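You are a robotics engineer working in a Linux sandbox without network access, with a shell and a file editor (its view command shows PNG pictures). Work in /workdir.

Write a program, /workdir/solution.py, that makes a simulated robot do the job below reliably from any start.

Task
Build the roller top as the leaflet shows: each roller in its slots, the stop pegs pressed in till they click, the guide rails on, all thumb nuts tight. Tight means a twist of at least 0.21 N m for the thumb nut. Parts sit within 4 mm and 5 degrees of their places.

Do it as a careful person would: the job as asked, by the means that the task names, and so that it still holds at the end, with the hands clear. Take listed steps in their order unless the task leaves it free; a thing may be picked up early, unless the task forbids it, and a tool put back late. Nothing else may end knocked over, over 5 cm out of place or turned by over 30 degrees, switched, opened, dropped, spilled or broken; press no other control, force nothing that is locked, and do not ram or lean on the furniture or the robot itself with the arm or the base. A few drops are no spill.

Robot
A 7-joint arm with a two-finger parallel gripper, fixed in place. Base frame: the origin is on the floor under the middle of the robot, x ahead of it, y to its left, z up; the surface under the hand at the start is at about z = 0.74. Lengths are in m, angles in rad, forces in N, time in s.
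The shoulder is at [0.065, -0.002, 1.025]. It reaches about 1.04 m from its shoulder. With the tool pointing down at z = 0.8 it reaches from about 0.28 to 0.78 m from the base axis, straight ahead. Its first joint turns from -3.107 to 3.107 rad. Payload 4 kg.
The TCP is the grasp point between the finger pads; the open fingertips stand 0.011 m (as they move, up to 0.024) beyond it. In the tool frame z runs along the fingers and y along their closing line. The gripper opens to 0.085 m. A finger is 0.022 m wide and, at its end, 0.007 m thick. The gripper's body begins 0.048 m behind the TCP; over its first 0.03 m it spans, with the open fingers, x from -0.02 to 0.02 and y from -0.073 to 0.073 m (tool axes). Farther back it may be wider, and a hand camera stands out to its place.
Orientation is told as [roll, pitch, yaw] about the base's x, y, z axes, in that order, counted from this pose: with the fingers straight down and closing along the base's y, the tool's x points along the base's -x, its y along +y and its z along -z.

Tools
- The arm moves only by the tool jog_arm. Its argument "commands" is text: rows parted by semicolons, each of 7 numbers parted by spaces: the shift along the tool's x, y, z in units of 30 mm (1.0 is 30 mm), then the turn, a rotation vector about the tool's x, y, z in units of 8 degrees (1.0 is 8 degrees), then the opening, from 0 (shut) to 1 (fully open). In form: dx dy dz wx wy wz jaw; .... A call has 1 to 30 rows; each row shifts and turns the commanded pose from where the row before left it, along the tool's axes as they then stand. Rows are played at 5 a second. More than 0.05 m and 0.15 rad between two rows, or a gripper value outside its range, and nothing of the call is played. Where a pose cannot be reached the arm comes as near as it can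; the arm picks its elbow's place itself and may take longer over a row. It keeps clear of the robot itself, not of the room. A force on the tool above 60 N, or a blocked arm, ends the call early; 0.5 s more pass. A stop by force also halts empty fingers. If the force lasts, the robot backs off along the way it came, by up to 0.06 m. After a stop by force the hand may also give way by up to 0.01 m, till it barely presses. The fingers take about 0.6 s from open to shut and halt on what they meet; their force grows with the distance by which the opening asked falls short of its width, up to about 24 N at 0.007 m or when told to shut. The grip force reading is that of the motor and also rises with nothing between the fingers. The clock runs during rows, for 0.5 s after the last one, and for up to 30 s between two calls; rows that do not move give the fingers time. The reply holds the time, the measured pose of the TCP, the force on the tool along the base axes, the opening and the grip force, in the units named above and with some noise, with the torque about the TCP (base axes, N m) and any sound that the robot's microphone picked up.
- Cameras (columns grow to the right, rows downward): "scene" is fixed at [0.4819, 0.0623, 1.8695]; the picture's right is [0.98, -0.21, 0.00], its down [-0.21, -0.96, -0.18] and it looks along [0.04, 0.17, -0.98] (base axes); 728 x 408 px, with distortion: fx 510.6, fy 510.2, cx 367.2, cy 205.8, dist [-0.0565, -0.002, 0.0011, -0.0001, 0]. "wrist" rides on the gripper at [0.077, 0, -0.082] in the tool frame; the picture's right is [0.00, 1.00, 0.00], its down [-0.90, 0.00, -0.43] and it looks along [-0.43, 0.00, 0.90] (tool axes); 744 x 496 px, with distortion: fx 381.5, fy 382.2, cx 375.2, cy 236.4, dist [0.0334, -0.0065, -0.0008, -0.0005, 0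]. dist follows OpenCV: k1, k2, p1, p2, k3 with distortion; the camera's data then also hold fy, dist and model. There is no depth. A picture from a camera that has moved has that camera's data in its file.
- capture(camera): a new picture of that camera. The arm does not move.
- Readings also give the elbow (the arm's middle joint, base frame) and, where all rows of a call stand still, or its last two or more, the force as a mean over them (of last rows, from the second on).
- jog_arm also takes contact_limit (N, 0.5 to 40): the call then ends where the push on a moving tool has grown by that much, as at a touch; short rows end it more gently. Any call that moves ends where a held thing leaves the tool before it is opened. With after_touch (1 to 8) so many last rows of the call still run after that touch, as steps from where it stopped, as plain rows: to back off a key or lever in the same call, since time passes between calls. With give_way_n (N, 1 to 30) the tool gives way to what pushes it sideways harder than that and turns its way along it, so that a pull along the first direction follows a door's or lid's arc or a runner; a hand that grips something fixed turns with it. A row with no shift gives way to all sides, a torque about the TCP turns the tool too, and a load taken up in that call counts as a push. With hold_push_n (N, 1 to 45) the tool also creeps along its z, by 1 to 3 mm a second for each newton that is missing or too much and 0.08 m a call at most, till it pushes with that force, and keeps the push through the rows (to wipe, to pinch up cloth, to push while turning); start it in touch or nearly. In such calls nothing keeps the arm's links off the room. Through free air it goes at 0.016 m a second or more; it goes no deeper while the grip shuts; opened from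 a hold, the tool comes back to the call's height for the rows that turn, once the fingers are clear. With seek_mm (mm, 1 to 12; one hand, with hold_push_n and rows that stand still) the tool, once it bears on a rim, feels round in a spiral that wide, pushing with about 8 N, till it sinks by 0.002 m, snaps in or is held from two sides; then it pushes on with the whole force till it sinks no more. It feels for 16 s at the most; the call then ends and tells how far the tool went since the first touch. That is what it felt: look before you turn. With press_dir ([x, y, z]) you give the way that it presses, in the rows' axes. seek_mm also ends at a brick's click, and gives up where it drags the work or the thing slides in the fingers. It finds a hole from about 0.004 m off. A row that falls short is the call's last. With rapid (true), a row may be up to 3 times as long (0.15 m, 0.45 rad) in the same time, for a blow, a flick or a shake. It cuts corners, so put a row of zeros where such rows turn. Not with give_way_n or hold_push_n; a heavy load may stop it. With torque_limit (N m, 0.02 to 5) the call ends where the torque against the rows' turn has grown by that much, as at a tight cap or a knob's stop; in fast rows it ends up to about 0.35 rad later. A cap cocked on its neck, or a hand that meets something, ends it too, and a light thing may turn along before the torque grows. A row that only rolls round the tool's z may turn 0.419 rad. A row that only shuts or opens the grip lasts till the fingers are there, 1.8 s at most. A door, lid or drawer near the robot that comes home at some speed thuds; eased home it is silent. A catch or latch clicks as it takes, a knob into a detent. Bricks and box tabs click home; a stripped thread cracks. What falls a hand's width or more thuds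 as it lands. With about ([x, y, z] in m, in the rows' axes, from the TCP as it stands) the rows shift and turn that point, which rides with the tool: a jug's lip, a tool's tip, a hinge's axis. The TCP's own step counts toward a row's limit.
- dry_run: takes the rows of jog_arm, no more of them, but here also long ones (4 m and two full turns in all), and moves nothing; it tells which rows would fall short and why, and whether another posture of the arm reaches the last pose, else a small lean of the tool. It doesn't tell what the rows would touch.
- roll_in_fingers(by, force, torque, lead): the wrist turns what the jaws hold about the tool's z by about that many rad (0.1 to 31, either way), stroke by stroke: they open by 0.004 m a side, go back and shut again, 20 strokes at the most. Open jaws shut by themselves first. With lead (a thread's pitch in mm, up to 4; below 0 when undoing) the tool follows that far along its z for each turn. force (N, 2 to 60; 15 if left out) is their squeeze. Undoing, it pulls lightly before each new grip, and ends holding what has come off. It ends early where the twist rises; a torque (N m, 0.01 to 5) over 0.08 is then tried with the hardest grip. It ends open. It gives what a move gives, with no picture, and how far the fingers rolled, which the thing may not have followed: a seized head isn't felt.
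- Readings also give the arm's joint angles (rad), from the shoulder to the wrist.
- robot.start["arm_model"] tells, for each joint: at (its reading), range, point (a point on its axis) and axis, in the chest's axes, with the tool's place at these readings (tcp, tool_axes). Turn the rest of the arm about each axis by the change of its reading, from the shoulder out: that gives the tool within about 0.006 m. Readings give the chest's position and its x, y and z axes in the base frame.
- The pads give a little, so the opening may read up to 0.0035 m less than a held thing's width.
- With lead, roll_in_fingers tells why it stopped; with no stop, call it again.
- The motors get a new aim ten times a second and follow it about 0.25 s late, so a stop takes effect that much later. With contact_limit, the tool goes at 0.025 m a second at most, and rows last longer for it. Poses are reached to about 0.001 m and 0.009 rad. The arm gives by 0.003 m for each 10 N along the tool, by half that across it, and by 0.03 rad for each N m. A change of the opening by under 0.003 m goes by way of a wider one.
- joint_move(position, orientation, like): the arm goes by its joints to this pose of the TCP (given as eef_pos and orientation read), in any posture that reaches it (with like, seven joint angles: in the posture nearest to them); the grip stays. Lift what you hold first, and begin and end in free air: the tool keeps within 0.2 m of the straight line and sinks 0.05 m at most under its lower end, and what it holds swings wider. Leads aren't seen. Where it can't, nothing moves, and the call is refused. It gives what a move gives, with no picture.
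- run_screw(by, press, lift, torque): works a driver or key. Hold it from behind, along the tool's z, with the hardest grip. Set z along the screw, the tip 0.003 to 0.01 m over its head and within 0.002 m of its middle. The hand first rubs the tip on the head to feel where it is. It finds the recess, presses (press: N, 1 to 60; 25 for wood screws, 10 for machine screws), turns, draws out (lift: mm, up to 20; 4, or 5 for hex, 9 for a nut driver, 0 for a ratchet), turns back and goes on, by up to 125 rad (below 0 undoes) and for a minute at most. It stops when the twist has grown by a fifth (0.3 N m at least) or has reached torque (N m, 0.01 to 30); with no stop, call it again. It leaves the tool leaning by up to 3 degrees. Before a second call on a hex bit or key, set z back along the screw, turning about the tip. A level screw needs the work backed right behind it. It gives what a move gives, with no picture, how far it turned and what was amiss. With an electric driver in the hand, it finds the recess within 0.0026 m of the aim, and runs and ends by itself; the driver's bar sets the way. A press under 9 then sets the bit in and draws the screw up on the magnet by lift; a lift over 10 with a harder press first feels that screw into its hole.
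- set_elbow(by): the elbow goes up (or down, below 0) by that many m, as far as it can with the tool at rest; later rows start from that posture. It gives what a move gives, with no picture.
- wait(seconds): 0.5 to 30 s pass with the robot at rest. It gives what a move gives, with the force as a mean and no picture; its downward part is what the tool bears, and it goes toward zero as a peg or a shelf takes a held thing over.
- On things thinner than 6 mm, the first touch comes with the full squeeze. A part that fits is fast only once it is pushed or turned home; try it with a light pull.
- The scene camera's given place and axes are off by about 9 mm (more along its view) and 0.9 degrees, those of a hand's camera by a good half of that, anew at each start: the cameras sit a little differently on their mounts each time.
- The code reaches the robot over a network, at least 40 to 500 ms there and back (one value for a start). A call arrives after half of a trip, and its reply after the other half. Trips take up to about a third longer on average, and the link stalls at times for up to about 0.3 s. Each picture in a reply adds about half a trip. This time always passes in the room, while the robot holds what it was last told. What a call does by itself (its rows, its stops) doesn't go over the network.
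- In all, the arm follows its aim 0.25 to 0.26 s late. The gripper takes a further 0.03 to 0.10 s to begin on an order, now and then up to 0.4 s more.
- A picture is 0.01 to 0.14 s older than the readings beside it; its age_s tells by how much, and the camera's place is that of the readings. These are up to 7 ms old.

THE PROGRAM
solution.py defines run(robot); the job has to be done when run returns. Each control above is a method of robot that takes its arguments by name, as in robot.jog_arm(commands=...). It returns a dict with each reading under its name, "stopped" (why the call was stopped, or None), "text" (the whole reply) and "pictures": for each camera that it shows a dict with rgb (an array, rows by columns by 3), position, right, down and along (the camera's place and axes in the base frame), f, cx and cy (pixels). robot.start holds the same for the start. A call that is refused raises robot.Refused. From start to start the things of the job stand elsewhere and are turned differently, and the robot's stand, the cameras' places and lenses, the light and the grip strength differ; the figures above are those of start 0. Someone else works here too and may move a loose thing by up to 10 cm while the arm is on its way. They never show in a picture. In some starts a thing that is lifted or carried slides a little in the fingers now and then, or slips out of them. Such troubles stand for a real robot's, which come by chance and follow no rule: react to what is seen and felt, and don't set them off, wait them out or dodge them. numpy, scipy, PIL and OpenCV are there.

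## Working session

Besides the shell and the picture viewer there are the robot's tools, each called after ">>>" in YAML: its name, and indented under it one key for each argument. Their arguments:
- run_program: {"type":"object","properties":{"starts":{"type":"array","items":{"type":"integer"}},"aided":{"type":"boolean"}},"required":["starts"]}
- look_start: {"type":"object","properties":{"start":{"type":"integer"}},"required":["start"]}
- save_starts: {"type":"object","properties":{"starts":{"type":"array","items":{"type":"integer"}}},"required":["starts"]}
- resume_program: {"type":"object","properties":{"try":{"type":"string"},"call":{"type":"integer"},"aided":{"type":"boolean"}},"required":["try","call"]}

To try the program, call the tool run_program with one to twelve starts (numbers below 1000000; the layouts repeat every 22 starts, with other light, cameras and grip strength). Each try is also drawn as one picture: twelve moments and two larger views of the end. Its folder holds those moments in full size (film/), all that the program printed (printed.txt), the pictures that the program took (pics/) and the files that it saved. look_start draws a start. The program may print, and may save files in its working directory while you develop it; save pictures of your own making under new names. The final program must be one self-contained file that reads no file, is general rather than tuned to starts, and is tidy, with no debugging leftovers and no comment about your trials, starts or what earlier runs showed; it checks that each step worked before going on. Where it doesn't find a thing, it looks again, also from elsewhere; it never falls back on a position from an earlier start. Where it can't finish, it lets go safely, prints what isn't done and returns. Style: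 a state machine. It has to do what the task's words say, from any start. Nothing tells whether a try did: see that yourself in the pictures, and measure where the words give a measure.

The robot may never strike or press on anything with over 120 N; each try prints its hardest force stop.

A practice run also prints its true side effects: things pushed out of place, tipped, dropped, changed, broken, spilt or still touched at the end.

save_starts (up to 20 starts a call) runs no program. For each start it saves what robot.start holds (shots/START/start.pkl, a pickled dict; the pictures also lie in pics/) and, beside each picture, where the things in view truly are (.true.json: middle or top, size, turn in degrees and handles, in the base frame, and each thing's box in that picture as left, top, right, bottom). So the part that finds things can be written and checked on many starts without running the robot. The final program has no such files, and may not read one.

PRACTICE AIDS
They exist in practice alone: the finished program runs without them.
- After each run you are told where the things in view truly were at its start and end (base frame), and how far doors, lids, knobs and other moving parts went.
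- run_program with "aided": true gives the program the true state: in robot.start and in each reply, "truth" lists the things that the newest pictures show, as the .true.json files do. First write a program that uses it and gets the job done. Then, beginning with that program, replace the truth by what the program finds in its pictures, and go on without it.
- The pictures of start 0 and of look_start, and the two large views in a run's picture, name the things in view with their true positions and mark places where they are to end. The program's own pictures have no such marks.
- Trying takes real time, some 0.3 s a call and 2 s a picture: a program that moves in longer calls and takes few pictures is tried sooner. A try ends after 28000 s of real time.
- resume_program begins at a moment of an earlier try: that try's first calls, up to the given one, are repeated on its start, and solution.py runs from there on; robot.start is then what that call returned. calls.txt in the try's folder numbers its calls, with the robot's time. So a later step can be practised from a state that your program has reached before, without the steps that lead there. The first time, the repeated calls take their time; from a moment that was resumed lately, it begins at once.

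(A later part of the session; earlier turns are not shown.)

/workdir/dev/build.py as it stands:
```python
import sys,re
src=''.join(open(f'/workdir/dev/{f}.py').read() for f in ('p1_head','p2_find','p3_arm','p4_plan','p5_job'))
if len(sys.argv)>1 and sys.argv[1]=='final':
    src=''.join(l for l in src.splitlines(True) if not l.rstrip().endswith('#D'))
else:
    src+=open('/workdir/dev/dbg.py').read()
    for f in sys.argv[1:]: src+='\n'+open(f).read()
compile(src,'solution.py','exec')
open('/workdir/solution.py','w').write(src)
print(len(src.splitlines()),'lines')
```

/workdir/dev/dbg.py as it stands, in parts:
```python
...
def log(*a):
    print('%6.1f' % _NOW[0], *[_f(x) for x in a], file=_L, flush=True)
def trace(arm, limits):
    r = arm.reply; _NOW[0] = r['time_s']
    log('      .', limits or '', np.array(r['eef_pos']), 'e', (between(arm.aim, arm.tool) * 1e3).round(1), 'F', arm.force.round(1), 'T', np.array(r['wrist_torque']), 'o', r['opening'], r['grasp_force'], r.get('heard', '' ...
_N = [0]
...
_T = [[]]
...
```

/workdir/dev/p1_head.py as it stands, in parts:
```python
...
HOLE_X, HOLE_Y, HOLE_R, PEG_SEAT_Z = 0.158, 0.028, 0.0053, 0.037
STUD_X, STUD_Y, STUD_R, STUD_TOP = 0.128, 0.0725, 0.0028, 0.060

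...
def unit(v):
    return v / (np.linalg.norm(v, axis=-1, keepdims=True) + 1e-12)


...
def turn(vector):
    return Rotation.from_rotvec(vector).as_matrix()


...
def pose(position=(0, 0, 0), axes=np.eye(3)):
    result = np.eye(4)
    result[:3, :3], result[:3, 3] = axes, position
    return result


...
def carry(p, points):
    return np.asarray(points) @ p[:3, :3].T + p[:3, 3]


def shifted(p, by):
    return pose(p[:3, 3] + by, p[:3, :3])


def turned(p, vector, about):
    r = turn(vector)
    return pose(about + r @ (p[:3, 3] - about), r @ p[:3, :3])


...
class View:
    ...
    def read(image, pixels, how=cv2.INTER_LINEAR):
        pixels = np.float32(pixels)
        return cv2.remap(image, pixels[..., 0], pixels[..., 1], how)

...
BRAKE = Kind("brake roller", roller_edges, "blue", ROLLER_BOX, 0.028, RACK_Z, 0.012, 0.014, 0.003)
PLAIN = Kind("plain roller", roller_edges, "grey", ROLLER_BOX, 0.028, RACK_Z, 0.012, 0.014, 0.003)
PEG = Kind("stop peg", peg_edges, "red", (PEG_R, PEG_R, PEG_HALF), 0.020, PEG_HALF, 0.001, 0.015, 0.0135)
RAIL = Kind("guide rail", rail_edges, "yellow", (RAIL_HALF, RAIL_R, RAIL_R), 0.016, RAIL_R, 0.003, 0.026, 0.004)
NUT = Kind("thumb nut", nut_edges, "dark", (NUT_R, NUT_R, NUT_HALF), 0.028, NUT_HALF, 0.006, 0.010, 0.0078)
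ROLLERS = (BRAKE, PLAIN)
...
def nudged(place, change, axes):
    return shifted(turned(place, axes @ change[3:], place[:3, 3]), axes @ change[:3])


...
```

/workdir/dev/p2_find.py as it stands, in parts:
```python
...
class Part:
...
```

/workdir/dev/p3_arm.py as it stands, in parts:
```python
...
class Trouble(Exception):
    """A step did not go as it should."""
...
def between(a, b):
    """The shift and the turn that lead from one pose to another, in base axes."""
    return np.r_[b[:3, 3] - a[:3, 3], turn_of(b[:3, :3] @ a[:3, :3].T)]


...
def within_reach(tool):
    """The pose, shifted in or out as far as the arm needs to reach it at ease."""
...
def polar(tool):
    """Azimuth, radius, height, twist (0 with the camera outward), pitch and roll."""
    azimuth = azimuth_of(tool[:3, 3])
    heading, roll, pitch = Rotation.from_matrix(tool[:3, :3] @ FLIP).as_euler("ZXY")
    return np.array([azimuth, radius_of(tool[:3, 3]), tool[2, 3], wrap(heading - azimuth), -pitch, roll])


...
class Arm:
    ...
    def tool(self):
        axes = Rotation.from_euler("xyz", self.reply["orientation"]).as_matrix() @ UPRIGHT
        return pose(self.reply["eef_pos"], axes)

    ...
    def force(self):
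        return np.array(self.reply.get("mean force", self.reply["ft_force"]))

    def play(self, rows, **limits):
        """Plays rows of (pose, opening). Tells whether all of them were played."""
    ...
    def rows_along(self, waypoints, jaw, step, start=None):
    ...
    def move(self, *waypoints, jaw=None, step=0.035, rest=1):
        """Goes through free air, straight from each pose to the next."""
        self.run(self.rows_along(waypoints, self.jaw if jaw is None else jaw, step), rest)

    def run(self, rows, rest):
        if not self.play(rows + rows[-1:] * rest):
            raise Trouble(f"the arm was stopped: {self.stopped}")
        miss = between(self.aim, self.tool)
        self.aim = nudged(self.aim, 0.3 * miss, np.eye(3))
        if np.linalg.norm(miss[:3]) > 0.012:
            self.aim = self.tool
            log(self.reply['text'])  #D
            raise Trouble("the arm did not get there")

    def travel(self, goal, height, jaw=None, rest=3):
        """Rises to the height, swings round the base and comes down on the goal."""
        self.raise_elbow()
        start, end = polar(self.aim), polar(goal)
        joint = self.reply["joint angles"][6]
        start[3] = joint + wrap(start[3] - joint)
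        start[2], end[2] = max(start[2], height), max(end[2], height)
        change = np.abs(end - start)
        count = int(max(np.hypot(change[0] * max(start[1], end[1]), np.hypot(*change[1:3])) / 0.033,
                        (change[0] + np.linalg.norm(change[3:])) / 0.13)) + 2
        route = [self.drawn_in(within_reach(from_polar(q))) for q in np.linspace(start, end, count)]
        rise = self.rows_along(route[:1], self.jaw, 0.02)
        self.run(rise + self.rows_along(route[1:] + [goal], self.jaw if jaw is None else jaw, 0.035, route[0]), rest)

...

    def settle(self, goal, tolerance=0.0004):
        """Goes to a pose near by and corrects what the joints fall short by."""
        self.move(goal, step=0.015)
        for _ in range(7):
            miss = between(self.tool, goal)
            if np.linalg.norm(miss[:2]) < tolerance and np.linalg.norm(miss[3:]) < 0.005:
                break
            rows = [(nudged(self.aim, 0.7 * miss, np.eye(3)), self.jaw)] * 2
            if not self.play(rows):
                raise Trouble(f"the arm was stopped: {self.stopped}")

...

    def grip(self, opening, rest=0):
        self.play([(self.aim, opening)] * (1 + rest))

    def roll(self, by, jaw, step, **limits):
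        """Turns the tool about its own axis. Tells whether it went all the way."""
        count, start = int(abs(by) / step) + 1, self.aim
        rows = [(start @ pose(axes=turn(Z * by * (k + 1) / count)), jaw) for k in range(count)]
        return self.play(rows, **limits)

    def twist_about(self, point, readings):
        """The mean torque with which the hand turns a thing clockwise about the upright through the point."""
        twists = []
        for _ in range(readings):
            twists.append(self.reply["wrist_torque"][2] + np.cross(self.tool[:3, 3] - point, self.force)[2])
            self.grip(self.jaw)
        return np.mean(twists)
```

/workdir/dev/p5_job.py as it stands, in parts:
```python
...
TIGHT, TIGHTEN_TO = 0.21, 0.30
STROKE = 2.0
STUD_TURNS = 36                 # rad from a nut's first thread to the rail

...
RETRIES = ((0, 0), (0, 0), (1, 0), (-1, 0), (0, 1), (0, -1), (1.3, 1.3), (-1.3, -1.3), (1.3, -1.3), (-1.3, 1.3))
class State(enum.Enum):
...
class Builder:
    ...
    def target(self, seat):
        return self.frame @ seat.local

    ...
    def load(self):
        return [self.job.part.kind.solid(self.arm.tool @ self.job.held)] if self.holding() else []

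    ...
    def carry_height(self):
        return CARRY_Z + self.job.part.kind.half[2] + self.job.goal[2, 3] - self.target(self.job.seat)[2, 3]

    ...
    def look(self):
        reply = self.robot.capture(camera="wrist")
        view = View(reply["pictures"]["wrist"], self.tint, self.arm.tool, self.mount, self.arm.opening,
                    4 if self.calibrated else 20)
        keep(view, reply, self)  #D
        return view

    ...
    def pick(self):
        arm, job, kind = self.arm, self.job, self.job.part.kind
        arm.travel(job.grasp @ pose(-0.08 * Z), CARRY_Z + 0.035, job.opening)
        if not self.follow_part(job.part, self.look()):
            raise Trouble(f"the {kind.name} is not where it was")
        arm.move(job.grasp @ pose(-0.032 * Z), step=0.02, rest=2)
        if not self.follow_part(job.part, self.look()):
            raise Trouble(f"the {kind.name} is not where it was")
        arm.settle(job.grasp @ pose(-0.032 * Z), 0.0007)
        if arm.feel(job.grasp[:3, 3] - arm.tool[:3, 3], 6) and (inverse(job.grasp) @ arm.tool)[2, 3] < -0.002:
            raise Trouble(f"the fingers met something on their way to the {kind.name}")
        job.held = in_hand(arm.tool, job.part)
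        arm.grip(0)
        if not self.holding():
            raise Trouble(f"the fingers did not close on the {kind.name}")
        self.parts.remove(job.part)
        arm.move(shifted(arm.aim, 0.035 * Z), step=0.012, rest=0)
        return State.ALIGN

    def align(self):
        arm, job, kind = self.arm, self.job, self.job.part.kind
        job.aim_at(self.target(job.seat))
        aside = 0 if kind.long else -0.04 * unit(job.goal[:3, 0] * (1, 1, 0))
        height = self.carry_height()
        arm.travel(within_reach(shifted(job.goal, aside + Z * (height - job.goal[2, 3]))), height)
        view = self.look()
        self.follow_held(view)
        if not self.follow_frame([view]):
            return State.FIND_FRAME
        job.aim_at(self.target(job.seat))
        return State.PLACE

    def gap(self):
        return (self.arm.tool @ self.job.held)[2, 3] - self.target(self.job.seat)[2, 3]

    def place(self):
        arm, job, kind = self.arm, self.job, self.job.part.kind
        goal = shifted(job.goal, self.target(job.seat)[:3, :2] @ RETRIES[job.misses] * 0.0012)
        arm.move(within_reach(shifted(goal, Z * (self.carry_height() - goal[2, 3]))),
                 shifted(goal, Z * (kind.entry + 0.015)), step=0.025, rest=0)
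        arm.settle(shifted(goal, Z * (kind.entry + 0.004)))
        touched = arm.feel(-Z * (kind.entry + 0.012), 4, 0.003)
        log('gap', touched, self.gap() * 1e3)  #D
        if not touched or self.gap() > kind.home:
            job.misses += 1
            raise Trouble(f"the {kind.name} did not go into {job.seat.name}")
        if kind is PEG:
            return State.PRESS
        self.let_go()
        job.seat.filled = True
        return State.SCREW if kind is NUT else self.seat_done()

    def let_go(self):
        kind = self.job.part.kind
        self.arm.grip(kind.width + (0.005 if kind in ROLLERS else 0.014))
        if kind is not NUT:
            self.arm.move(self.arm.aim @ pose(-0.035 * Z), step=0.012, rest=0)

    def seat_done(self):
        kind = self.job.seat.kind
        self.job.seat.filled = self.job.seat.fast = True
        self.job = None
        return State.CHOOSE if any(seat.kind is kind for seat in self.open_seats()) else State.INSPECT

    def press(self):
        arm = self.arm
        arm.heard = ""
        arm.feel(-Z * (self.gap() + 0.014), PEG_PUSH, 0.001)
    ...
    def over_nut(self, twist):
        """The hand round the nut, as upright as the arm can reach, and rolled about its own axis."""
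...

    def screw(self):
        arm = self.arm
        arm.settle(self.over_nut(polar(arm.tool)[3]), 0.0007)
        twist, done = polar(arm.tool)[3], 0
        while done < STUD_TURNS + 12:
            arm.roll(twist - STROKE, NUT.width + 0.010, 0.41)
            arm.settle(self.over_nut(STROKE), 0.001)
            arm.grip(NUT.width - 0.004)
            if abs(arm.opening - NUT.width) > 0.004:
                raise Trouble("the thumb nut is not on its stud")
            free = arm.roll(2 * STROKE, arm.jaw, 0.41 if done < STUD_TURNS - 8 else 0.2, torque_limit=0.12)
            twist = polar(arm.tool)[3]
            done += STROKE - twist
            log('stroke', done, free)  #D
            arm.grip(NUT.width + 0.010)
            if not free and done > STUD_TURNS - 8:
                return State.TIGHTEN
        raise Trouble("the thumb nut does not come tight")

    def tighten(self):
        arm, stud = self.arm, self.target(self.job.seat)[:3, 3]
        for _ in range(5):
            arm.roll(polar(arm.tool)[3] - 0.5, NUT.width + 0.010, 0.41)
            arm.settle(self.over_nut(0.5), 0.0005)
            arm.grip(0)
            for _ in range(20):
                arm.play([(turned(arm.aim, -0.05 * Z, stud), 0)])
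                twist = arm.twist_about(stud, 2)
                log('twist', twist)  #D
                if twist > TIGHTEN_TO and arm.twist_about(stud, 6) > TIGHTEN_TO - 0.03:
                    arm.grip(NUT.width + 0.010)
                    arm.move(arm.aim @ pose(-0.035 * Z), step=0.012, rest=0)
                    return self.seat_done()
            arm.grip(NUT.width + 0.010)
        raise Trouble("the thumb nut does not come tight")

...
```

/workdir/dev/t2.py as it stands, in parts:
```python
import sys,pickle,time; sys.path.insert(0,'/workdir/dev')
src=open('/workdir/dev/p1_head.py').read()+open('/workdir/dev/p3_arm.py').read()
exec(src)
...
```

```bash
cd /workdir && python3 - <<'EOF'
p='/workdir/dev/p3_arm.py'; s=open(p).read()
a=s.index('    def run(self, rows, rest):'); b=s.index('    def travel(')
s=s[:a]+'''    def run(self, rows, rest):
        if not self.play(rows + rows[-1:] * rest):
            raise Trouble(f"the arm was stopped: {self.stopped}")
        miss = between(self.aim, self.tool)
        distance = np.linalg.norm(miss[:3])
        self.aim = nudged(self.aim, (0.25 if distance < 0.0016 else 0.8) * miss, np.eye(3))
        if distance > 0.012:
            log(self.reply['text'])  #D
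            raise Trouble("the arm did not get there")

'''+s[b:]
a=s.index('    def settle('); b=s.index('    def grip(')
s=s[:a]+'''    def settle(self, *waypoints, step=0.02):
        """Like move, but corrects what the arm falls short by, as long as it touches nothing."""
        self.move(*waypoints, step=step)
        for _ in range(3):
            miss = between(self.tool, waypoints[-1])
            if np.linalg.norm(self.force) > 8:
                raise Trouble("the hand has met something")
            if np.linalg.norm(miss[:2]) < 0.0011 and abs(miss[2]) < 0.0016:
                break
            self.move(waypoints[-1])

    def feel(self, by, limit, step=0.005):
        """Goes on by that much, or till a touch. Tells whether there was a touch."""
        return not self.play(self.rows_along([shifted(self.aim, by)], self.jaw, step), contact_limit=limit)

    def bear_down(self, poses, force, **more):
        """Goes through the poses, all the while pushing down with that force."""
        down = (self.aim[:3, :3].T @ -Z).round(4).tolist()
        self.play([(p, self.jaw) for p in poses], hold_push_n=force, press_dir=down, **more)

'''+s[b:]
open(p,'w').write(s)

p='/workdir/dev/p5_job.py'; s=open(p).read()
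s=s.replace('''        arm.settle(job.grasp @ pose(-0.032 * Z), 0.0007)
        if arm.feel(job.grasp[:3, 3] - arm.tool[:3, 3], 6) and''','''        hover = job.grasp @ pose(-0.032 * Z)
        if np.linalg.norm(between(arm.aim, hover) * (1, 1, 1, 0.1, 0.1, 0.1)) > 0.0005:
            arm.settle(hover)
        if arm.feel(job.grasp[:3, 3] - arm.aim[:3, 3], 6) and''')
s=s.replace('''        aside = 0 if kind.long else -0.04 * unit(job.goal[:3, 0] * (1, 1, 0))
''','''        aside = 0 if kind.long else -0.04 * unit(job.goal[:3, 0] * (1, 1, 0))
        if kind is RAIL:
            aside = 0.5 * (self.frame - self.target(job.seat))[:3, 3] * (1, 1, 0)
''')
a=s.index('    def place(self):'); b=s.index('    def let_go(')
s=s[:a]+'''    def place(self):
        arm, job, kind = self.arm, self.job, self.job.part.kind
        goal = shifted(job.goal, self.target(job.seat)[:3, :2] @ RETRIES[job.misses] * 0.0012)
        arm.settle(within_reach(shifted(goal, Z * (self.carry_height() - goal[2, 3]))),
                   shifted(goal, Z * (kind.entry + 0.015)), shifted(goal, Z * (kind.entry + 0.004)))
        touched = arm.feel(-Z * (kind.entry + 0.012), 3.5, 0.003)
        log('gap', touched, self.gap() * 1e3)  #D
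        if touched and kind not in ROLLERS:
            self.feel_home()
        if not touched or self.gap() > kind.home:
            job.misses += 1
            raise Trouble(f"the {kind.name} did not go into {job.seat.name}")
        if kind is PEG:
            return State.PRESS
        self.let_go()
        job.seat.filled = True
        return State.SCREW if kind is NUT else self.seat_done()

    def feel_home(self):
        """Works a part that bears on a rim down: in a spiral, and a rail also by swinging its far end."""
        arm, kind = self.arm, self.job.part.kind
        for _ in range(3 if kind is RAIL else 1):
            if self.gap() > kind.home + 0.005 * (kind is RAIL):
                arm.bear_down([arm.aim] * 2, 5, seek_mm=3)
                log('sought', self.gap() * 1e3, arm.stopped, arm.reply.get('the tool went since the first touch'))  #D
            if kind is RAIL and self.gap() > kind.home:
                holes = carry(arm.tool @ self.job.held, [STUD_X * X, -STUD_X * X])
                near = min(holes, key=lambda hole: np.linalg.norm(hole - arm.tool[:3, 3]))
                arm.bear_down([turned(arm.aim, 0.02 * np.sin(phase) * Z, near) for phase in np.linspace(0, 2 * np.pi, 13)], 6)
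                log('swung', self.gap() * 1e3)  #D

'''+s[b:]
a=s.index('    def screw(self):'); b=s.index('    def tighten(')
s=s[:a]+'''    def screw(self):
        arm, done, wide = self.arm, 0, NUT.width + 0.010
        twist = polar(arm.tool)[3]
        arm.settle(self.over_nut(twist))
        while done < STUD_TURNS + 12:
            rows = [(arm.aim, wide)] * 2 + arm.rolling(twist - STROKE, wide, 0.41)
            arm.run(rows + [(rows[-1][0], wide), (rows[-1][0], NUT.width - 0.004)], 0)
            if abs(arm.opening - NUT.width) > 0.003:
                raise Trouble("the thumb nut is not on its stud")
            arm.aim = rows[-1][0]
            free = arm.play(arm.rolling(2 * STROKE, arm.jaw, 0.41 if done < STUD_TURNS - 6 else 0.2), torque_limit=0.1)
            twist = polar(arm.tool)[3]
            done += STROKE - twist
            log('stroke', done, free)  #D
            if not free and done > STUD_TURNS - 8:
                return State.TIGHTEN
        raise Trouble("the thumb nut does not come tight")

'''+s[b:]
s=s.replace("STROKE = 2.0","STROKE = 2.2").replace("STUD_TURNS = 36 ","STUD_TURNS = 37 ")
open(p,'w').write(s)
p='/workdir/dev/p3_arm.py'; s=open(p).read()
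a=s.index('    def roll(self'); b=s.index('    def twist_about(')
s=s[:a]+'''    def rolling(self, by, jaw, step):
        """The rows that turn the tool about its own axis."""
        count = int(abs(by) / step) + 1
        return [(self.aim @ pose(axes=turn(Z * by * (k + 1) / count)), jaw) for k in range(count)]

'''+s[b:]
open(p,'w').write(s)
p='/workdir/dev/p1_head.py'; s=open(p).read()
s=s.replace("0.0028, 0.060","0.0029, 0.0608").replace("RAIL_R, 0.003, 0.026, 0.004)","RAIL_R, 0.003, 0.027, 0.003)").replace('NUT_HALF, 0.006, 0.010, 0.0078)','NUT_HALF, 0.006, 0.011, 0.008)')
open(p,'w').write(s)
p='/workdir/dev/dbg.py'; s=open(p).read()
s=s.replace("(r['stopped'] or '')[:110]","(r['stopped'] or '')[:200]")
open(p,'w').write(s)
EOF
cat > dev/x_probe.py <<'EOF'
class Probe(Builder):
    def __init__(self, robot):
        super().__init__(robot)
        self.seats = [s for s in self.seats if s.kind in (RAIL, NUT) and 'left' in s.name and 'rear' not in s.name]
        self.mode = int(robot.start['pictures']['scene']['f'] * 10) % 2
        log('MODE', self.mode)
    def survey(self):
        r = super().survey()
        self.parts = [p for p in self.parts if p.kind is not NUT] + [Part(k, pose(t['centre'], turn(Z*np.radians(t['yaw']+90*k.long)))) for t in self.T for k in (BRAKE, PLAIN, PEG, NUT) if t['name'] == k.name and k is not NUT] + [p for p in self.parts if p.kind is NUT]
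        return r
    T = []
    def place(self):
        arm, job, kind = self.arm, self.job, self.job.part.kind
        offs = [(-1.3, 0, 0), (0, 2.0, 0), (0, 0, 8), (0, 0, 0)] if kind is RAIL else [(2, 0, 0), (0, 0, 0)]
        for o in offs[:-1]:
            if job.misses: break
            goal = turned(shifted(job.goal, self.target(job.seat)[:3, :2] @ o[:2] * 0.001), Z * o[2] * .001, job.goal[:3, 3])
            arm.settle(within_reach(shifted(goal, Z * (self.carry_height() - goal[2, 3]))), shifted(goal, Z * (kind.entry + 0.004)))
            arm.feel(-Z * (kind.entry + 0.012), 3.5, 0.003)
            g = self.gap()
            self.feel_home()
            log('PROBE', kind.name, o, g * 1e3, self.gap() * 1e3, between(job.goal, arm.tool) * 1e3)
            arm.move(shifted(arm.aim, Z * (kind.entry + .008 - self.gap())), step=.008)
            self.align()
        return super().place()
    def yaw(self):
        self.look()
        return [(t['yaw'], t['centre'][2]) for t in _T[0] if t['name'] == 'thumb nut' and t['centre'][2] > .79]
    def tighten(self):
        arm, stud, wide = self.arm, self.target(self.job.seat)[:3, 3], NUT.width + .01
        log('YAW0', self.yaw())
        for T in (0.15, 0.2, 0.25, 0.3, 0.3, 0.4, 0.6):
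            if self.mode == 0:
                arm.reply = self.robot.roll_in_fingers(by=3, force=30, torque=T, lead=1)
                log(arm.reply['text'][-420:].replace('\n', ' | ')); trace(arm, ''); arm.aim = arm.tool; arm.jaw = arm.opening
                log('YAW', T, self.yaw())
            else:
                arm.play([(arm.aim, wide)] * 2 + arm.rolling(polar(arm.tool)[3] - 0.8, wide, 0.41)); arm.grip(0)
                free = arm.play(arm.rolling(1.6, 0, 0.08), torque_limit=T)
                log('YAW', T, free, 0.8 - polar(arm.tool)[3], self.yaw())
        arm.grip(wide)
        arm.move(arm.aim @ pose(-0.035 * Z), step=0.012, rest=0)
        return State.FINISH
def run(robot):
    Probe(robot).run()
EOF
python3 dev/build.py dev/x_probe.py; python3 - <<'EOF'
import json
for s in (0,1,2,3,7,8,10,22,23,24,29,45): print(s,int(json.load(open(f'/workdir/shots/{s}/pics/000_scene.json'))['f']*10)%2,end=' | ')
EOF
```

```text
1520 lines
0 0 | 1 1 | 2 1 | 3 0 | 7 0 | 8 1 | 10 0 | 22 0 | 23 0 | 24 0 | 29 0 | 45 1 | 
```

```bash
cd /workdir && ls dev && wc -l dev/p*.py dev/x_probe.py && cat dev/p5_job.py
```

```text
ba0.py
build.py
cal44.pkl
cal45.pkl
cal46.pkl
cal47.pkl
cal48.pkl
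cal49.pkl
cal50.pkl
cal51.pkl
cal57.pkl
cal60.pkl
cal64.pkl
cal7.pkl
cam0.py
corr7.npy
dbg.py
fitframe.py
lib0.py
lib1.py
mont.py
p1_head.py
p2_find.py
p3_arm.py
p4_plan.py
p5_job.py
pp.sh
t1.py
t2.py
t3.py
t4.py
t5.py
t6.py
t7.py
t8.py
tm.py
truth.py
tv.py
v
x7.npy
x_collect.py
x_probe.py
  573 dev/p1_head.py
  117 dev/p2_find.py
  205 dev/p3_arm.py
  147 dev/p4_plan.py
  401 dev/p5_job.py
   45 dev/x_probe.py
 1488 total


# ------------------------------------------------------------------------- the state machine

CARRY_Z = TABLE_Z + 0.078       # nothing that is carried hangs lower
CLEAR_Z = TABLE_Z + 0.20
MOST_TROUBLES, MOST_MISSES = 30, 9
PEG_PUSH = 30
TIGHT, TIGHTEN_TO = 0.21, 0.30
STROKE = 2.2
STUD_TURNS = 37                 # rad from a nut's first thread to the rail

# Overviews: azimuth from the frame, radius looked at, pitch of the tool, opening.
OVERVIEWS = ((0.7, 0.57, 0.38, 0.085), (0, 0.57, 0.38, 0.085), (-0.7, 0.57, 0.38, 0.085))
FURTHER_OVERVIEWS = ((-1.1, 0.42, 0.1, 0), (-0.3, 0.38, 0.05, 0), (0.3, 0.38, 0.05, 0), (1.1, 0.42, 0.1, 0),
                     (1.0, 0.72, 0.65, 0), (0.35, 0.72, 0.65, 0), (-0.35, 0.72, 0.65, 0), (-1.0, 0.72, 0.65, 0))
# Close views for the calibration: x on the frame, heading from its azimuth, pitch of the tool.
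CLOSE_VIEWS = ((0.1, -1.2, 0.2), (-0.1, 0, 0), (0.1, 1.2, 0.2), (-0.1, 1.2, 0.5))
# Where to aim after a miss, in units of 1.2 mm along and across the seat.
RETRIES = ((0, 0), (0, 0), (1, 0), (-1, 0), (0, 1), (0, -1), (1.3, 1.3), (-1.3, -1.3), (1.3, -1.3), (-1.3, 1.3))


class State(enum.Enum):
    FIND_FRAME = enum.auto()
    CALIBRATE = enum.auto()
    SURVEY = enum.auto()
    CHOOSE = enum.auto()
    PICK = enum.auto()
    ALIGN = enum.auto()
    PLACE = enum.auto()
    PRESS = enum.auto()
    SCREW = enum.auto()
    TIGHTEN = enum.auto()
    INSPECT = enum.auto()
    RECOVER = enum.auto()
    FINISH = enum.auto()


def work_azimuth(picture):
    """The direction in which the scene camera sees the yellow rails."""
    view = View(picture, table_tint([picture]))
    yellow, grid = from_above([view], "yellow", around(0, 0, TABLE_Z + RAIL_R), 0.8, 0.004)
    points = grid[(yellow > 0) & (np.linalg.norm(grid[..., :2] - SHOULDER[:2], axis=-1) < 0.8)]
    return azimuth_of(np.median(points, axis=0)) if len(points) > 40 else None


class Builder:
    """Each state is a method that does one step, checks it and returns the next state."""

    def __init__(self, robot):
        self.robot, self.arm = robot, Arm(robot)
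        self.pictures = [robot.start["pictures"]["wrist"]]
        self.mount = inverse(self.arm.tool) @ camera_pose(self.pictures[0])
        self.tint = table_tint(self.pictures)
        self.calibrated, self.troubles = False, 0
        self.frame = self.clutter = self.job = None
        self.seats, self.parts = make_seats(), []

    def run(self):
        state = State.FIND_FRAME
        while state is not State.FINISH:
            log('==', state.name, self.job and (self.job.part.kind.name, self.job.seat.name))  #D
            try:
                state = getattr(self, state.name.lower())()
            except (Trouble, self.robot.Refused) as trouble:
                print(f"{state.name}: {trouble}")
                log('TROUBLE', trouble)  #D
                self.troubles += 1
                state = State.RECOVER if self.troubles <= MOST_TROUBLES else State.FINISH
        self.finish()

    # What is known

    def target(self, seat):
        return self.frame @ seat.local

    def fixtures(self, but=None):
        """The frame, what is built into it and the leaflet, as solids."""
        parts = [seat.kind.solid(self.target(seat)) for seat in self.seats if seat.filled and seat is not but]
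        return frame_solids(self.frame) + parts + self.arm.keep_off

    def load(self):
        return [self.job.part.kind.solid(self.arm.tool @ self.job.held)] if self.holding() else []

    def open_seats(self):
        """The seats of the leaflet's next step that still want their part."""
        waiting = [seat for seat in self.seats if not seat.fast]
        kind = min((seat.kind for seat in waiting), key=BUILD_ORDER.index, default=None)
        return [seat for seat in waiting if seat.kind is kind]

    def holding(self):
        return self.job is not None and self.arm.jaw == 0 and abs(self.arm.opening - self.job.part.kind.width) < 0.005

    def carry_height(self):
        return CARRY_Z + self.job.part.kind.half[2] + self.job.goal[2, 3] - self.target(self.job.seat)[2, 3]

    # Looking

    def look(self):
        reply = self.robot.capture(camera="wrist")
        view = View(reply["pictures"]["wrist"], self.tint, self.arm.tool, self.mount, self.arm.opening,
                    4 if self.calibrated else 20)
        keep(view, reply, self)  #D
        return view

    def overview(self, azimuth, radius, pitch, opening):
        self.arm.travel(viewpoint(around(azimuth, radius, TABLE_Z), 0.48, azimuth, pitch), CLEAR_Z, opening)
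        view = self.look()
        self.pictures.append(view.picture)
        view.tint = self.tint = table_tint(self.pictures[-4:]) if len(self.pictures) <= 5 else self.tint
        return view

    def follow_frame(self, views):
        """Measures the frame anew near where it was. Tells whether it is still there."""
        built = [(seat.kind, seat.sits) for seat in self.seats if seat.sits is not None]
        solids = [seat.kind.solid(self.target(seat)) for seat in self.seats if seat.filled and seat.sits is None]
        for play, search in (((0.002, 0.002, 0, 0, 0, 0.006), False), ((0.015, 0.015, 0, 0, 0, 0.06), True)):
            result = fit(views, FRAME, self.frame, play, solids + self.load(), search=search, built=built)
            log('frame', result.support, result.found, between(self.frame, result.place) * 1e3)  #D
            if result.support > 0.5 and result.found >= 30:
                self.frame = on_table(result.place)
                return True
        return False

    def follow_part(self, part, view):
        """Measures a waiting part anew near where it was. Tells whether it is still there."""
        play = (0.012, 0.008, 0.004, 0, 0, 0.06) if part.kind.long else (0.008, 0.008, 0.001, 0, 0, 0)
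        result = fit([view], part.kind, part.place, play)
        log('part', result.support, result.found, between(part.place, result.place) * 1e3, near(part.kind, result.place))  #D
        if result.support < 0.35 or result.found < 20:
            return False
        self.job.grasp = result.place @ inverse(part.place) @ self.job.grasp
        part.place = result.place
        return True

    def follow_held(self, view):
        """Measures how the part sits in the hand, in case it has slid."""
        job, kind, axes = self.job, self.job.part.kind, view.tool[:3, :3]
        narrow = (0.003, 0.001, 0.001, 0.01, 0.02, 0.015)
        wide = (0.015, 0.002, 0.010, 0.02, 0.2, 0.03)
        kept, slid = (fit([view], kind, view.tool @ job.held, play, axes=axes, search=play is wide)
                      for play in (narrow, wide))
        best = slid if slid.found > 1.1 * kept.found + 4 else kept
        for f in (kept, slid):  #D
            log('held', f is best, f.support, f.found, between(job.held, inverse(view.tool) @ f.place) * 1e3, near(kind, f.place))  #D
        if best.found < 15:
            raise Trouble(f"the {kind.name} is not seen in the hand")
        job.held = inverse(view.tool) @ best.place

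    # The states

    def find_frame(self):
        if self.frame is not None:
            guess = azimuth_of(self.frame[:3, 3])
        else:
            guess = work_azimuth(self.robot.start["pictures"]["scene"]) or azimuth_of(self.arm.tool[:3, 3])
        built = [(seat.kind, seat.local) for seat in self.seats if seat.filled]
        for offset in (0, 0.35, -0.35, -0.8, 0.8, 1.3, -1.3):
            view = self.overview(guess + offset, 0.57, 0.38, self.arm.jaw if self.holding() else FULL_OPENING)
            frame = find_frame([view], around(guess + offset, 0.57, TABLE_Z), 0.45, self.load(), built)
            if frame is not None:
                self.frame = frame
                if self.holding():
                    return State.ALIGN
                return State.SURVEY if self.calibrated else State.CALIBRATE
        raise Trouble("the roller frame is not to be seen")

    def calibrate(self):
        views, places = [], []
        azimuth = azimuth_of(self.frame[:3, 3])
        for x, heading, pitch in CLOSE_VIEWS:
            goal = viewpoint(carry(self.frame, (x, 0, 0.02)), 0.19, azimuth + heading, pitch)
            self.arm.travel(goal, TABLE_Z + 0.13, FULL_OPENING)
            views.append(self.look())
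            result = fit(views[-1:], FRAME, self.frame, (0.014, 0.014, 0.01, 0.015, 0.015, 0.03))
            log('cal', result.support, result.found)  #D
            if result.support < 0.55:
                raise Trouble("the roller frame is not where it was")
            places.append(result.place)
        mount, frame = calibrate(views, places, self.mount)
        check = fit(views, FRAME, frame, np.zeros(6), search=False)
        log('calibrated', check.support, between(self.mount, mount) * 1e3, frame[:3, 3], yaw_of(frame))  #D
        if check.support < 0.6:
            raise Trouble("the pictures of the roller frame do not agree")
        self.mount, self.frame, self.calibrated = mount, on_table(frame), True
        return State.SURVEY

    def survey(self):
        azimuth = azimuth_of(self.frame[:3, 3])
        order = OVERVIEWS if azimuth_of(self.arm.tool[:3, 3]) > azimuth else OVERVIEWS[::-1]
        views = [self.overview(azimuth + offset, *rest) for offset, *rest in order]
        if not self.follow_frame(views):
            return State.FIND_FRAME
        self.arm.keep_off = find_leaflet(views, self.frame)
        wanted = {kind: sum(seat.kind is kind and not seat.filled for seat in self.seats) for kind in BUILD_ORDER}
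        found = {kind: [] for kind in BUILD_ORDER}
        for offset, *rest in FURTHER_OVERVIEWS + ((None,),):
            for kind in BUILD_ORDER:
                if len(found[kind]) < wanted[kind]:
                    found[kind] = find_parts(views, kind, wanted[kind], self.frame, self.fixtures())
            log('found', [len(found[kind]) for kind in BUILD_ORDER], list(wanted.values()), len(self.arm.keep_off))  #D
            if offset is None or all(len(found[kind]) == wanted[kind] for kind in BUILD_ORDER):
                break
            views.append(self.overview(azimuth + offset, *rest))
        self.parts, self.clutter = sum(found.values(), []), Clutter(views, self.frame[:3, 3])
        return State.CHOOSE

    def choose(self):
        seats = self.open_seats()
        if not seats:
            return State.FINISH
        kind, fixed = seats[0].kind, self.fixtures()
        parts = sorted((part for part in self.parts if part.kind is kind), key=lambda p: -radius_of(p.place[:3, 3]))
        jobs = []
        for part in parts:
            others = [solid for solid in fixed + [other.solid for other in self.parts if other is not part]
                      if solid.distance(part.place[:3, 3]) < 0.2]
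            jobs.append(plan(part, seats, self.frame, others + [self.clutter] * (kind not in ROLLERS), fixed))
            if jobs[-1] and (kind is not RAIL and jobs[-1].cost < 7):
                break
        self.job = min(filter(None, jobs), key=lambda job: job.cost, default=None)
        if self.job is None:
            raise Trouble(f"no {kind.name} is found within reach")
        log('job', kind.name, self.job.seat.name, self.job.cost, polar(self.job.grasp), self.job.opening, polar(self.job.goal))  #D
        return State.PICK

    def pick(self):
        arm, job, kind = self.arm, self.job, self.job.part.kind
        arm.travel(job.grasp @ pose(-0.08 * Z), CARRY_Z + 0.035, job.opening)
        if not self.follow_part(job.part, self.look()):
            raise Trouble(f"the {kind.name} is not where it was")
        arm.move(job.grasp @ pose(-0.032 * Z), step=0.02, rest=2)
        if not self.follow_part(job.part, self.look()):
            raise Trouble(f"the {kind.name} is not where it was")
        hover = job.grasp @ pose(-0.032 * Z)
        if np.linalg.norm(between(arm.aim, hover) * (1, 1, 1, 0.1, 0.1, 0.1)) > 0.0005:
            arm.settle(hover)
        if arm.feel(job.grasp[:3, 3] - arm.aim[:3, 3], 6) and (inverse(job.grasp) @ arm.tool)[2, 3] < -0.002:
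            raise Trouble(f"the fingers met something on their way to the {kind.name}")
        job.held = in_hand(arm.tool, job.part)
        arm.grip(0)
        if not self.holding():
            raise Trouble(f"the fingers did not close on the {kind.name}")
        self.parts.remove(job.part)
        arm.move(shifted(arm.aim, 0.035 * Z), step=0.012, rest=0)
        return State.ALIGN

    def align(self):
        arm, job, kind = self.arm, self.job, self.job.part.kind
        job.aim_at(self.target(job.seat))
        aside = 0 if kind.long else -0.04 * unit(job.goal[:3, 0] * (1, 1, 0))
        if kind is RAIL:
            aside = 0.5 * (self.frame - self.target(job.seat))[:3, 3] * (1, 1, 0)
        height = self.carry_height()
        arm.travel(within_reach(shifted(job.goal, aside + Z * (height - job.goal[2, 3]))), height)
        view = self.look()
        self.follow_held(view)
        if not self.follow_frame([view]):
            return State.FIND_FRAME
        job.aim_at(self.target(job.seat))
        return State.PLACE

    def gap(self):
        return (self.arm.tool @ self.job.held)[2, 3] - self.target(self.job.seat)[2, 3]

    def place(self):
        arm, job, kind = self.arm, self.job, self.job.part.kind
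        goal = shifted(job.goal, self.target(job.seat)[:3, :2] @ RETRIES[job.misses] * 0.0012)
        arm.settle(within_reach(shifted(goal, Z * (self.carry_height() - goal[2, 3]))),
                   shifted(goal, Z * (kind.entry + 0.015)), shifted(goal, Z * (kind.entry + 0.004)))
        touched = arm.feel(-Z * (kind.entry + 0.012), 3.5, 0.003)
        log('gap', touched, self.gap() * 1e3)  #D
        if touched and kind not in ROLLERS:
            self.feel_home()
        if not touched or self.gap() > kind.home:
            job.misses += 1
            raise Trouble(f"the {kind.name} did not go into {job.seat.name}")
        if kind is PEG:
            return State.PRESS
        self.let_go()
        job.seat.filled = True
        return State.SCREW if kind is NUT else self.seat_done()

    def feel_home(self):
        """Works a part that bears on a rim down: in a spiral, and a rail also by swinging its far end."""
        arm, kind = self.arm, self.job.part.kind
        for _ in range(3 if kind is RAIL else 1):
            if self.gap() > kind.home + 0.005 * (kind is RAIL):
                arm.bear_down([arm.aim] * 2, 5, seek_mm=3)
                log('sought', self.gap() * 1e3, arm.stopped, arm.reply.get('the tool went since the first touch'))  #D
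            if kind is RAIL and self.gap() > kind.home:
                holes = carry(arm.tool @ self.job.held, [STUD_X * X, -STUD_X * X])
                near = min(holes, key=lambda hole: np.linalg.norm(hole - arm.tool[:3, 3]))
                arm.bear_down([turned(arm.aim, 0.02 * np.sin(phase) * Z, near) for phase in np.linspace(0, 2 * np.pi, 13)], 6)
                log('swung', self.gap() * 1e3)  #D

    def let_go(self):
        kind = self.job.part.kind
        self.arm.grip(kind.width + (0.005 if kind in ROLLERS else 0.014))
        if kind is not NUT:
            self.arm.move(self.arm.aim @ pose(-0.035 * Z), step=0.012, rest=0)

    def seat_done(self):
        kind = self.job.seat.kind
        self.job.seat.filled = self.job.seat.fast = True
        self.job = None
        return State.CHOOSE if any(seat.kind is kind for seat in self.open_seats()) else State.INSPECT

    def press(self):
        arm = self.arm
        arm.heard = ""
        arm.feel(-Z * (self.gap() + 0.014), PEG_PUSH, 0.001)
        log('pressed', arm.heard, self.gap() * 1e3)  #D
        arm.move(arm.tool)
        if "snap" not in arm.heard:
            self.job.misses += 1
            raise Trouble("the stop peg did not click")
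        self.let_go()
        return self.seat_done()

    def over_nut(self, twist):
        """The hand round the nut, as upright as the arm can reach, and rolled about its own axis."""
        stud = self.target(self.job.seat)[:3, 3]
        for lean in np.arange(0, 0.26, 0.02):
            floor = stud[2] - NUT_HALF + 0.002 + 0.029 * np.sin(lean)
            tool = lowered(stud + 0.004 * Z, tool_axes(azimuth_of(stud), lean), floor)
            if posture(tool)[0] < REACH:
                break
        return tool @ pose(axes=turn(Z * -twist))

    def screw(self):
        arm, done, wide = self.arm, 0, NUT.width + 0.010
        twist = polar(arm.tool)[3]
        arm.settle(self.over_nut(twist))
        while done < STUD_TURNS + 12:
            rows = [(arm.aim, wide)] * 2 + arm.rolling(twist - STROKE, wide, 0.41)
            arm.run(rows + [(rows[-1][0], wide), (rows[-1][0], NUT.width - 0.004)], 0)
            if abs(arm.opening - NUT.width) > 0.003:
                raise Trouble("the thumb nut is not on its stud")
            arm.aim = rows[-1][0]
            free = arm.play(arm.rolling(2 * STROKE, arm.jaw, 0.41 if done < STUD_TURNS - 6 else 0.2), torque_limit=0.1)
            twist = polar(arm.tool)[3]
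            done += STROKE - twist
            log('stroke', done, free)  #D
            if not free and done > STUD_TURNS - 8:
                return State.TIGHTEN
        raise Trouble("the thumb nut does not come tight")

    def tighten(self):
        arm, stud = self.arm, self.target(self.job.seat)[:3, 3]
        for _ in range(5):
            arm.roll(polar(arm.tool)[3] - 0.5, NUT.width + 0.010, 0.41)
            arm.settle(self.over_nut(0.5), 0.0005)
            arm.grip(0)
            for _ in range(20):
                arm.play([(turned(arm.aim, -0.05 * Z, stud), 0)])
                twist = arm.twist_about(stud, 2)
                log('twist', twist)  #D
                if twist > TIGHTEN_TO and arm.twist_about(stud, 6) > TIGHTEN_TO - 0.03:
                    arm.grip(NUT.width + 0.010)
                    arm.move(arm.aim @ pose(-0.035 * Z), step=0.012, rest=0)
                    return self.seat_done()
            arm.grip(NUT.width + 0.010)
        raise Trouble("the thumb nut does not come tight")

    def inspect(self):
        azimuth, views = azimuth_of(self.frame[:3, 3]), []
        for x in sorted((-0.09, 0.09), key=lambda x: apart(self.frame @ pose(x * X), self.arm.tool)):
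            self.arm.travel(viewpoint(carry(self.frame, (x, 0, 0.03)), 0.25, azimuth, 0.3), CARRY_Z + 0.05, FULL_OPENING)
            views.append(self.look())
        if not self.follow_frame(views):
            return State.FIND_FRAME
        for seat in self.seats:
            if seat.filled:
                result = fit(views, seat.kind, self.target(seat), (0.004, 0.003, 0.004, 0, 0.03, 0.03 * seat.kind.long),
                             self.fixtures(but=seat))
                log('seat', seat.name, result.support, result.found, between(self.target(seat), result.place) * 1e3)  #D
                seat.sits = inverse(self.frame) @ result.place
        return State.CHOOSE

    def recover(self):
        arm = self.arm
        arm.aim = arm.tool
        if self.holding() and self.job.misses < MOST_MISSES:
            arm.move(shifted(arm.aim, Z * np.clip(self.carry_height() - arm.aim[2, 3], 0, 0.035)), step=0.012)
            return State.ALIGN
        if self.holding() or self.troubles > 4:
            return State.FINISH
        arm.move(arm.aim @ pose(-0.04 * Z), step=0.012)
        self.job = None
        return State.SURVEY if self.calibrated else State.FIND_FRAME

    def finish(self):
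        arm = self.arm
        arm.move(within_reach(shifted(arm.aim, Z * max(CLEAR_Z - arm.aim[2, 3], 0))))
        undone = [f"the {seat.kind.name} for {seat.name}" for seat in self.seats if not seat.fast]
        print("Not done: " + ", ".join(undone) if undone else "The roller top is built.")


def run(robot):
    Builder(robot).run()
```

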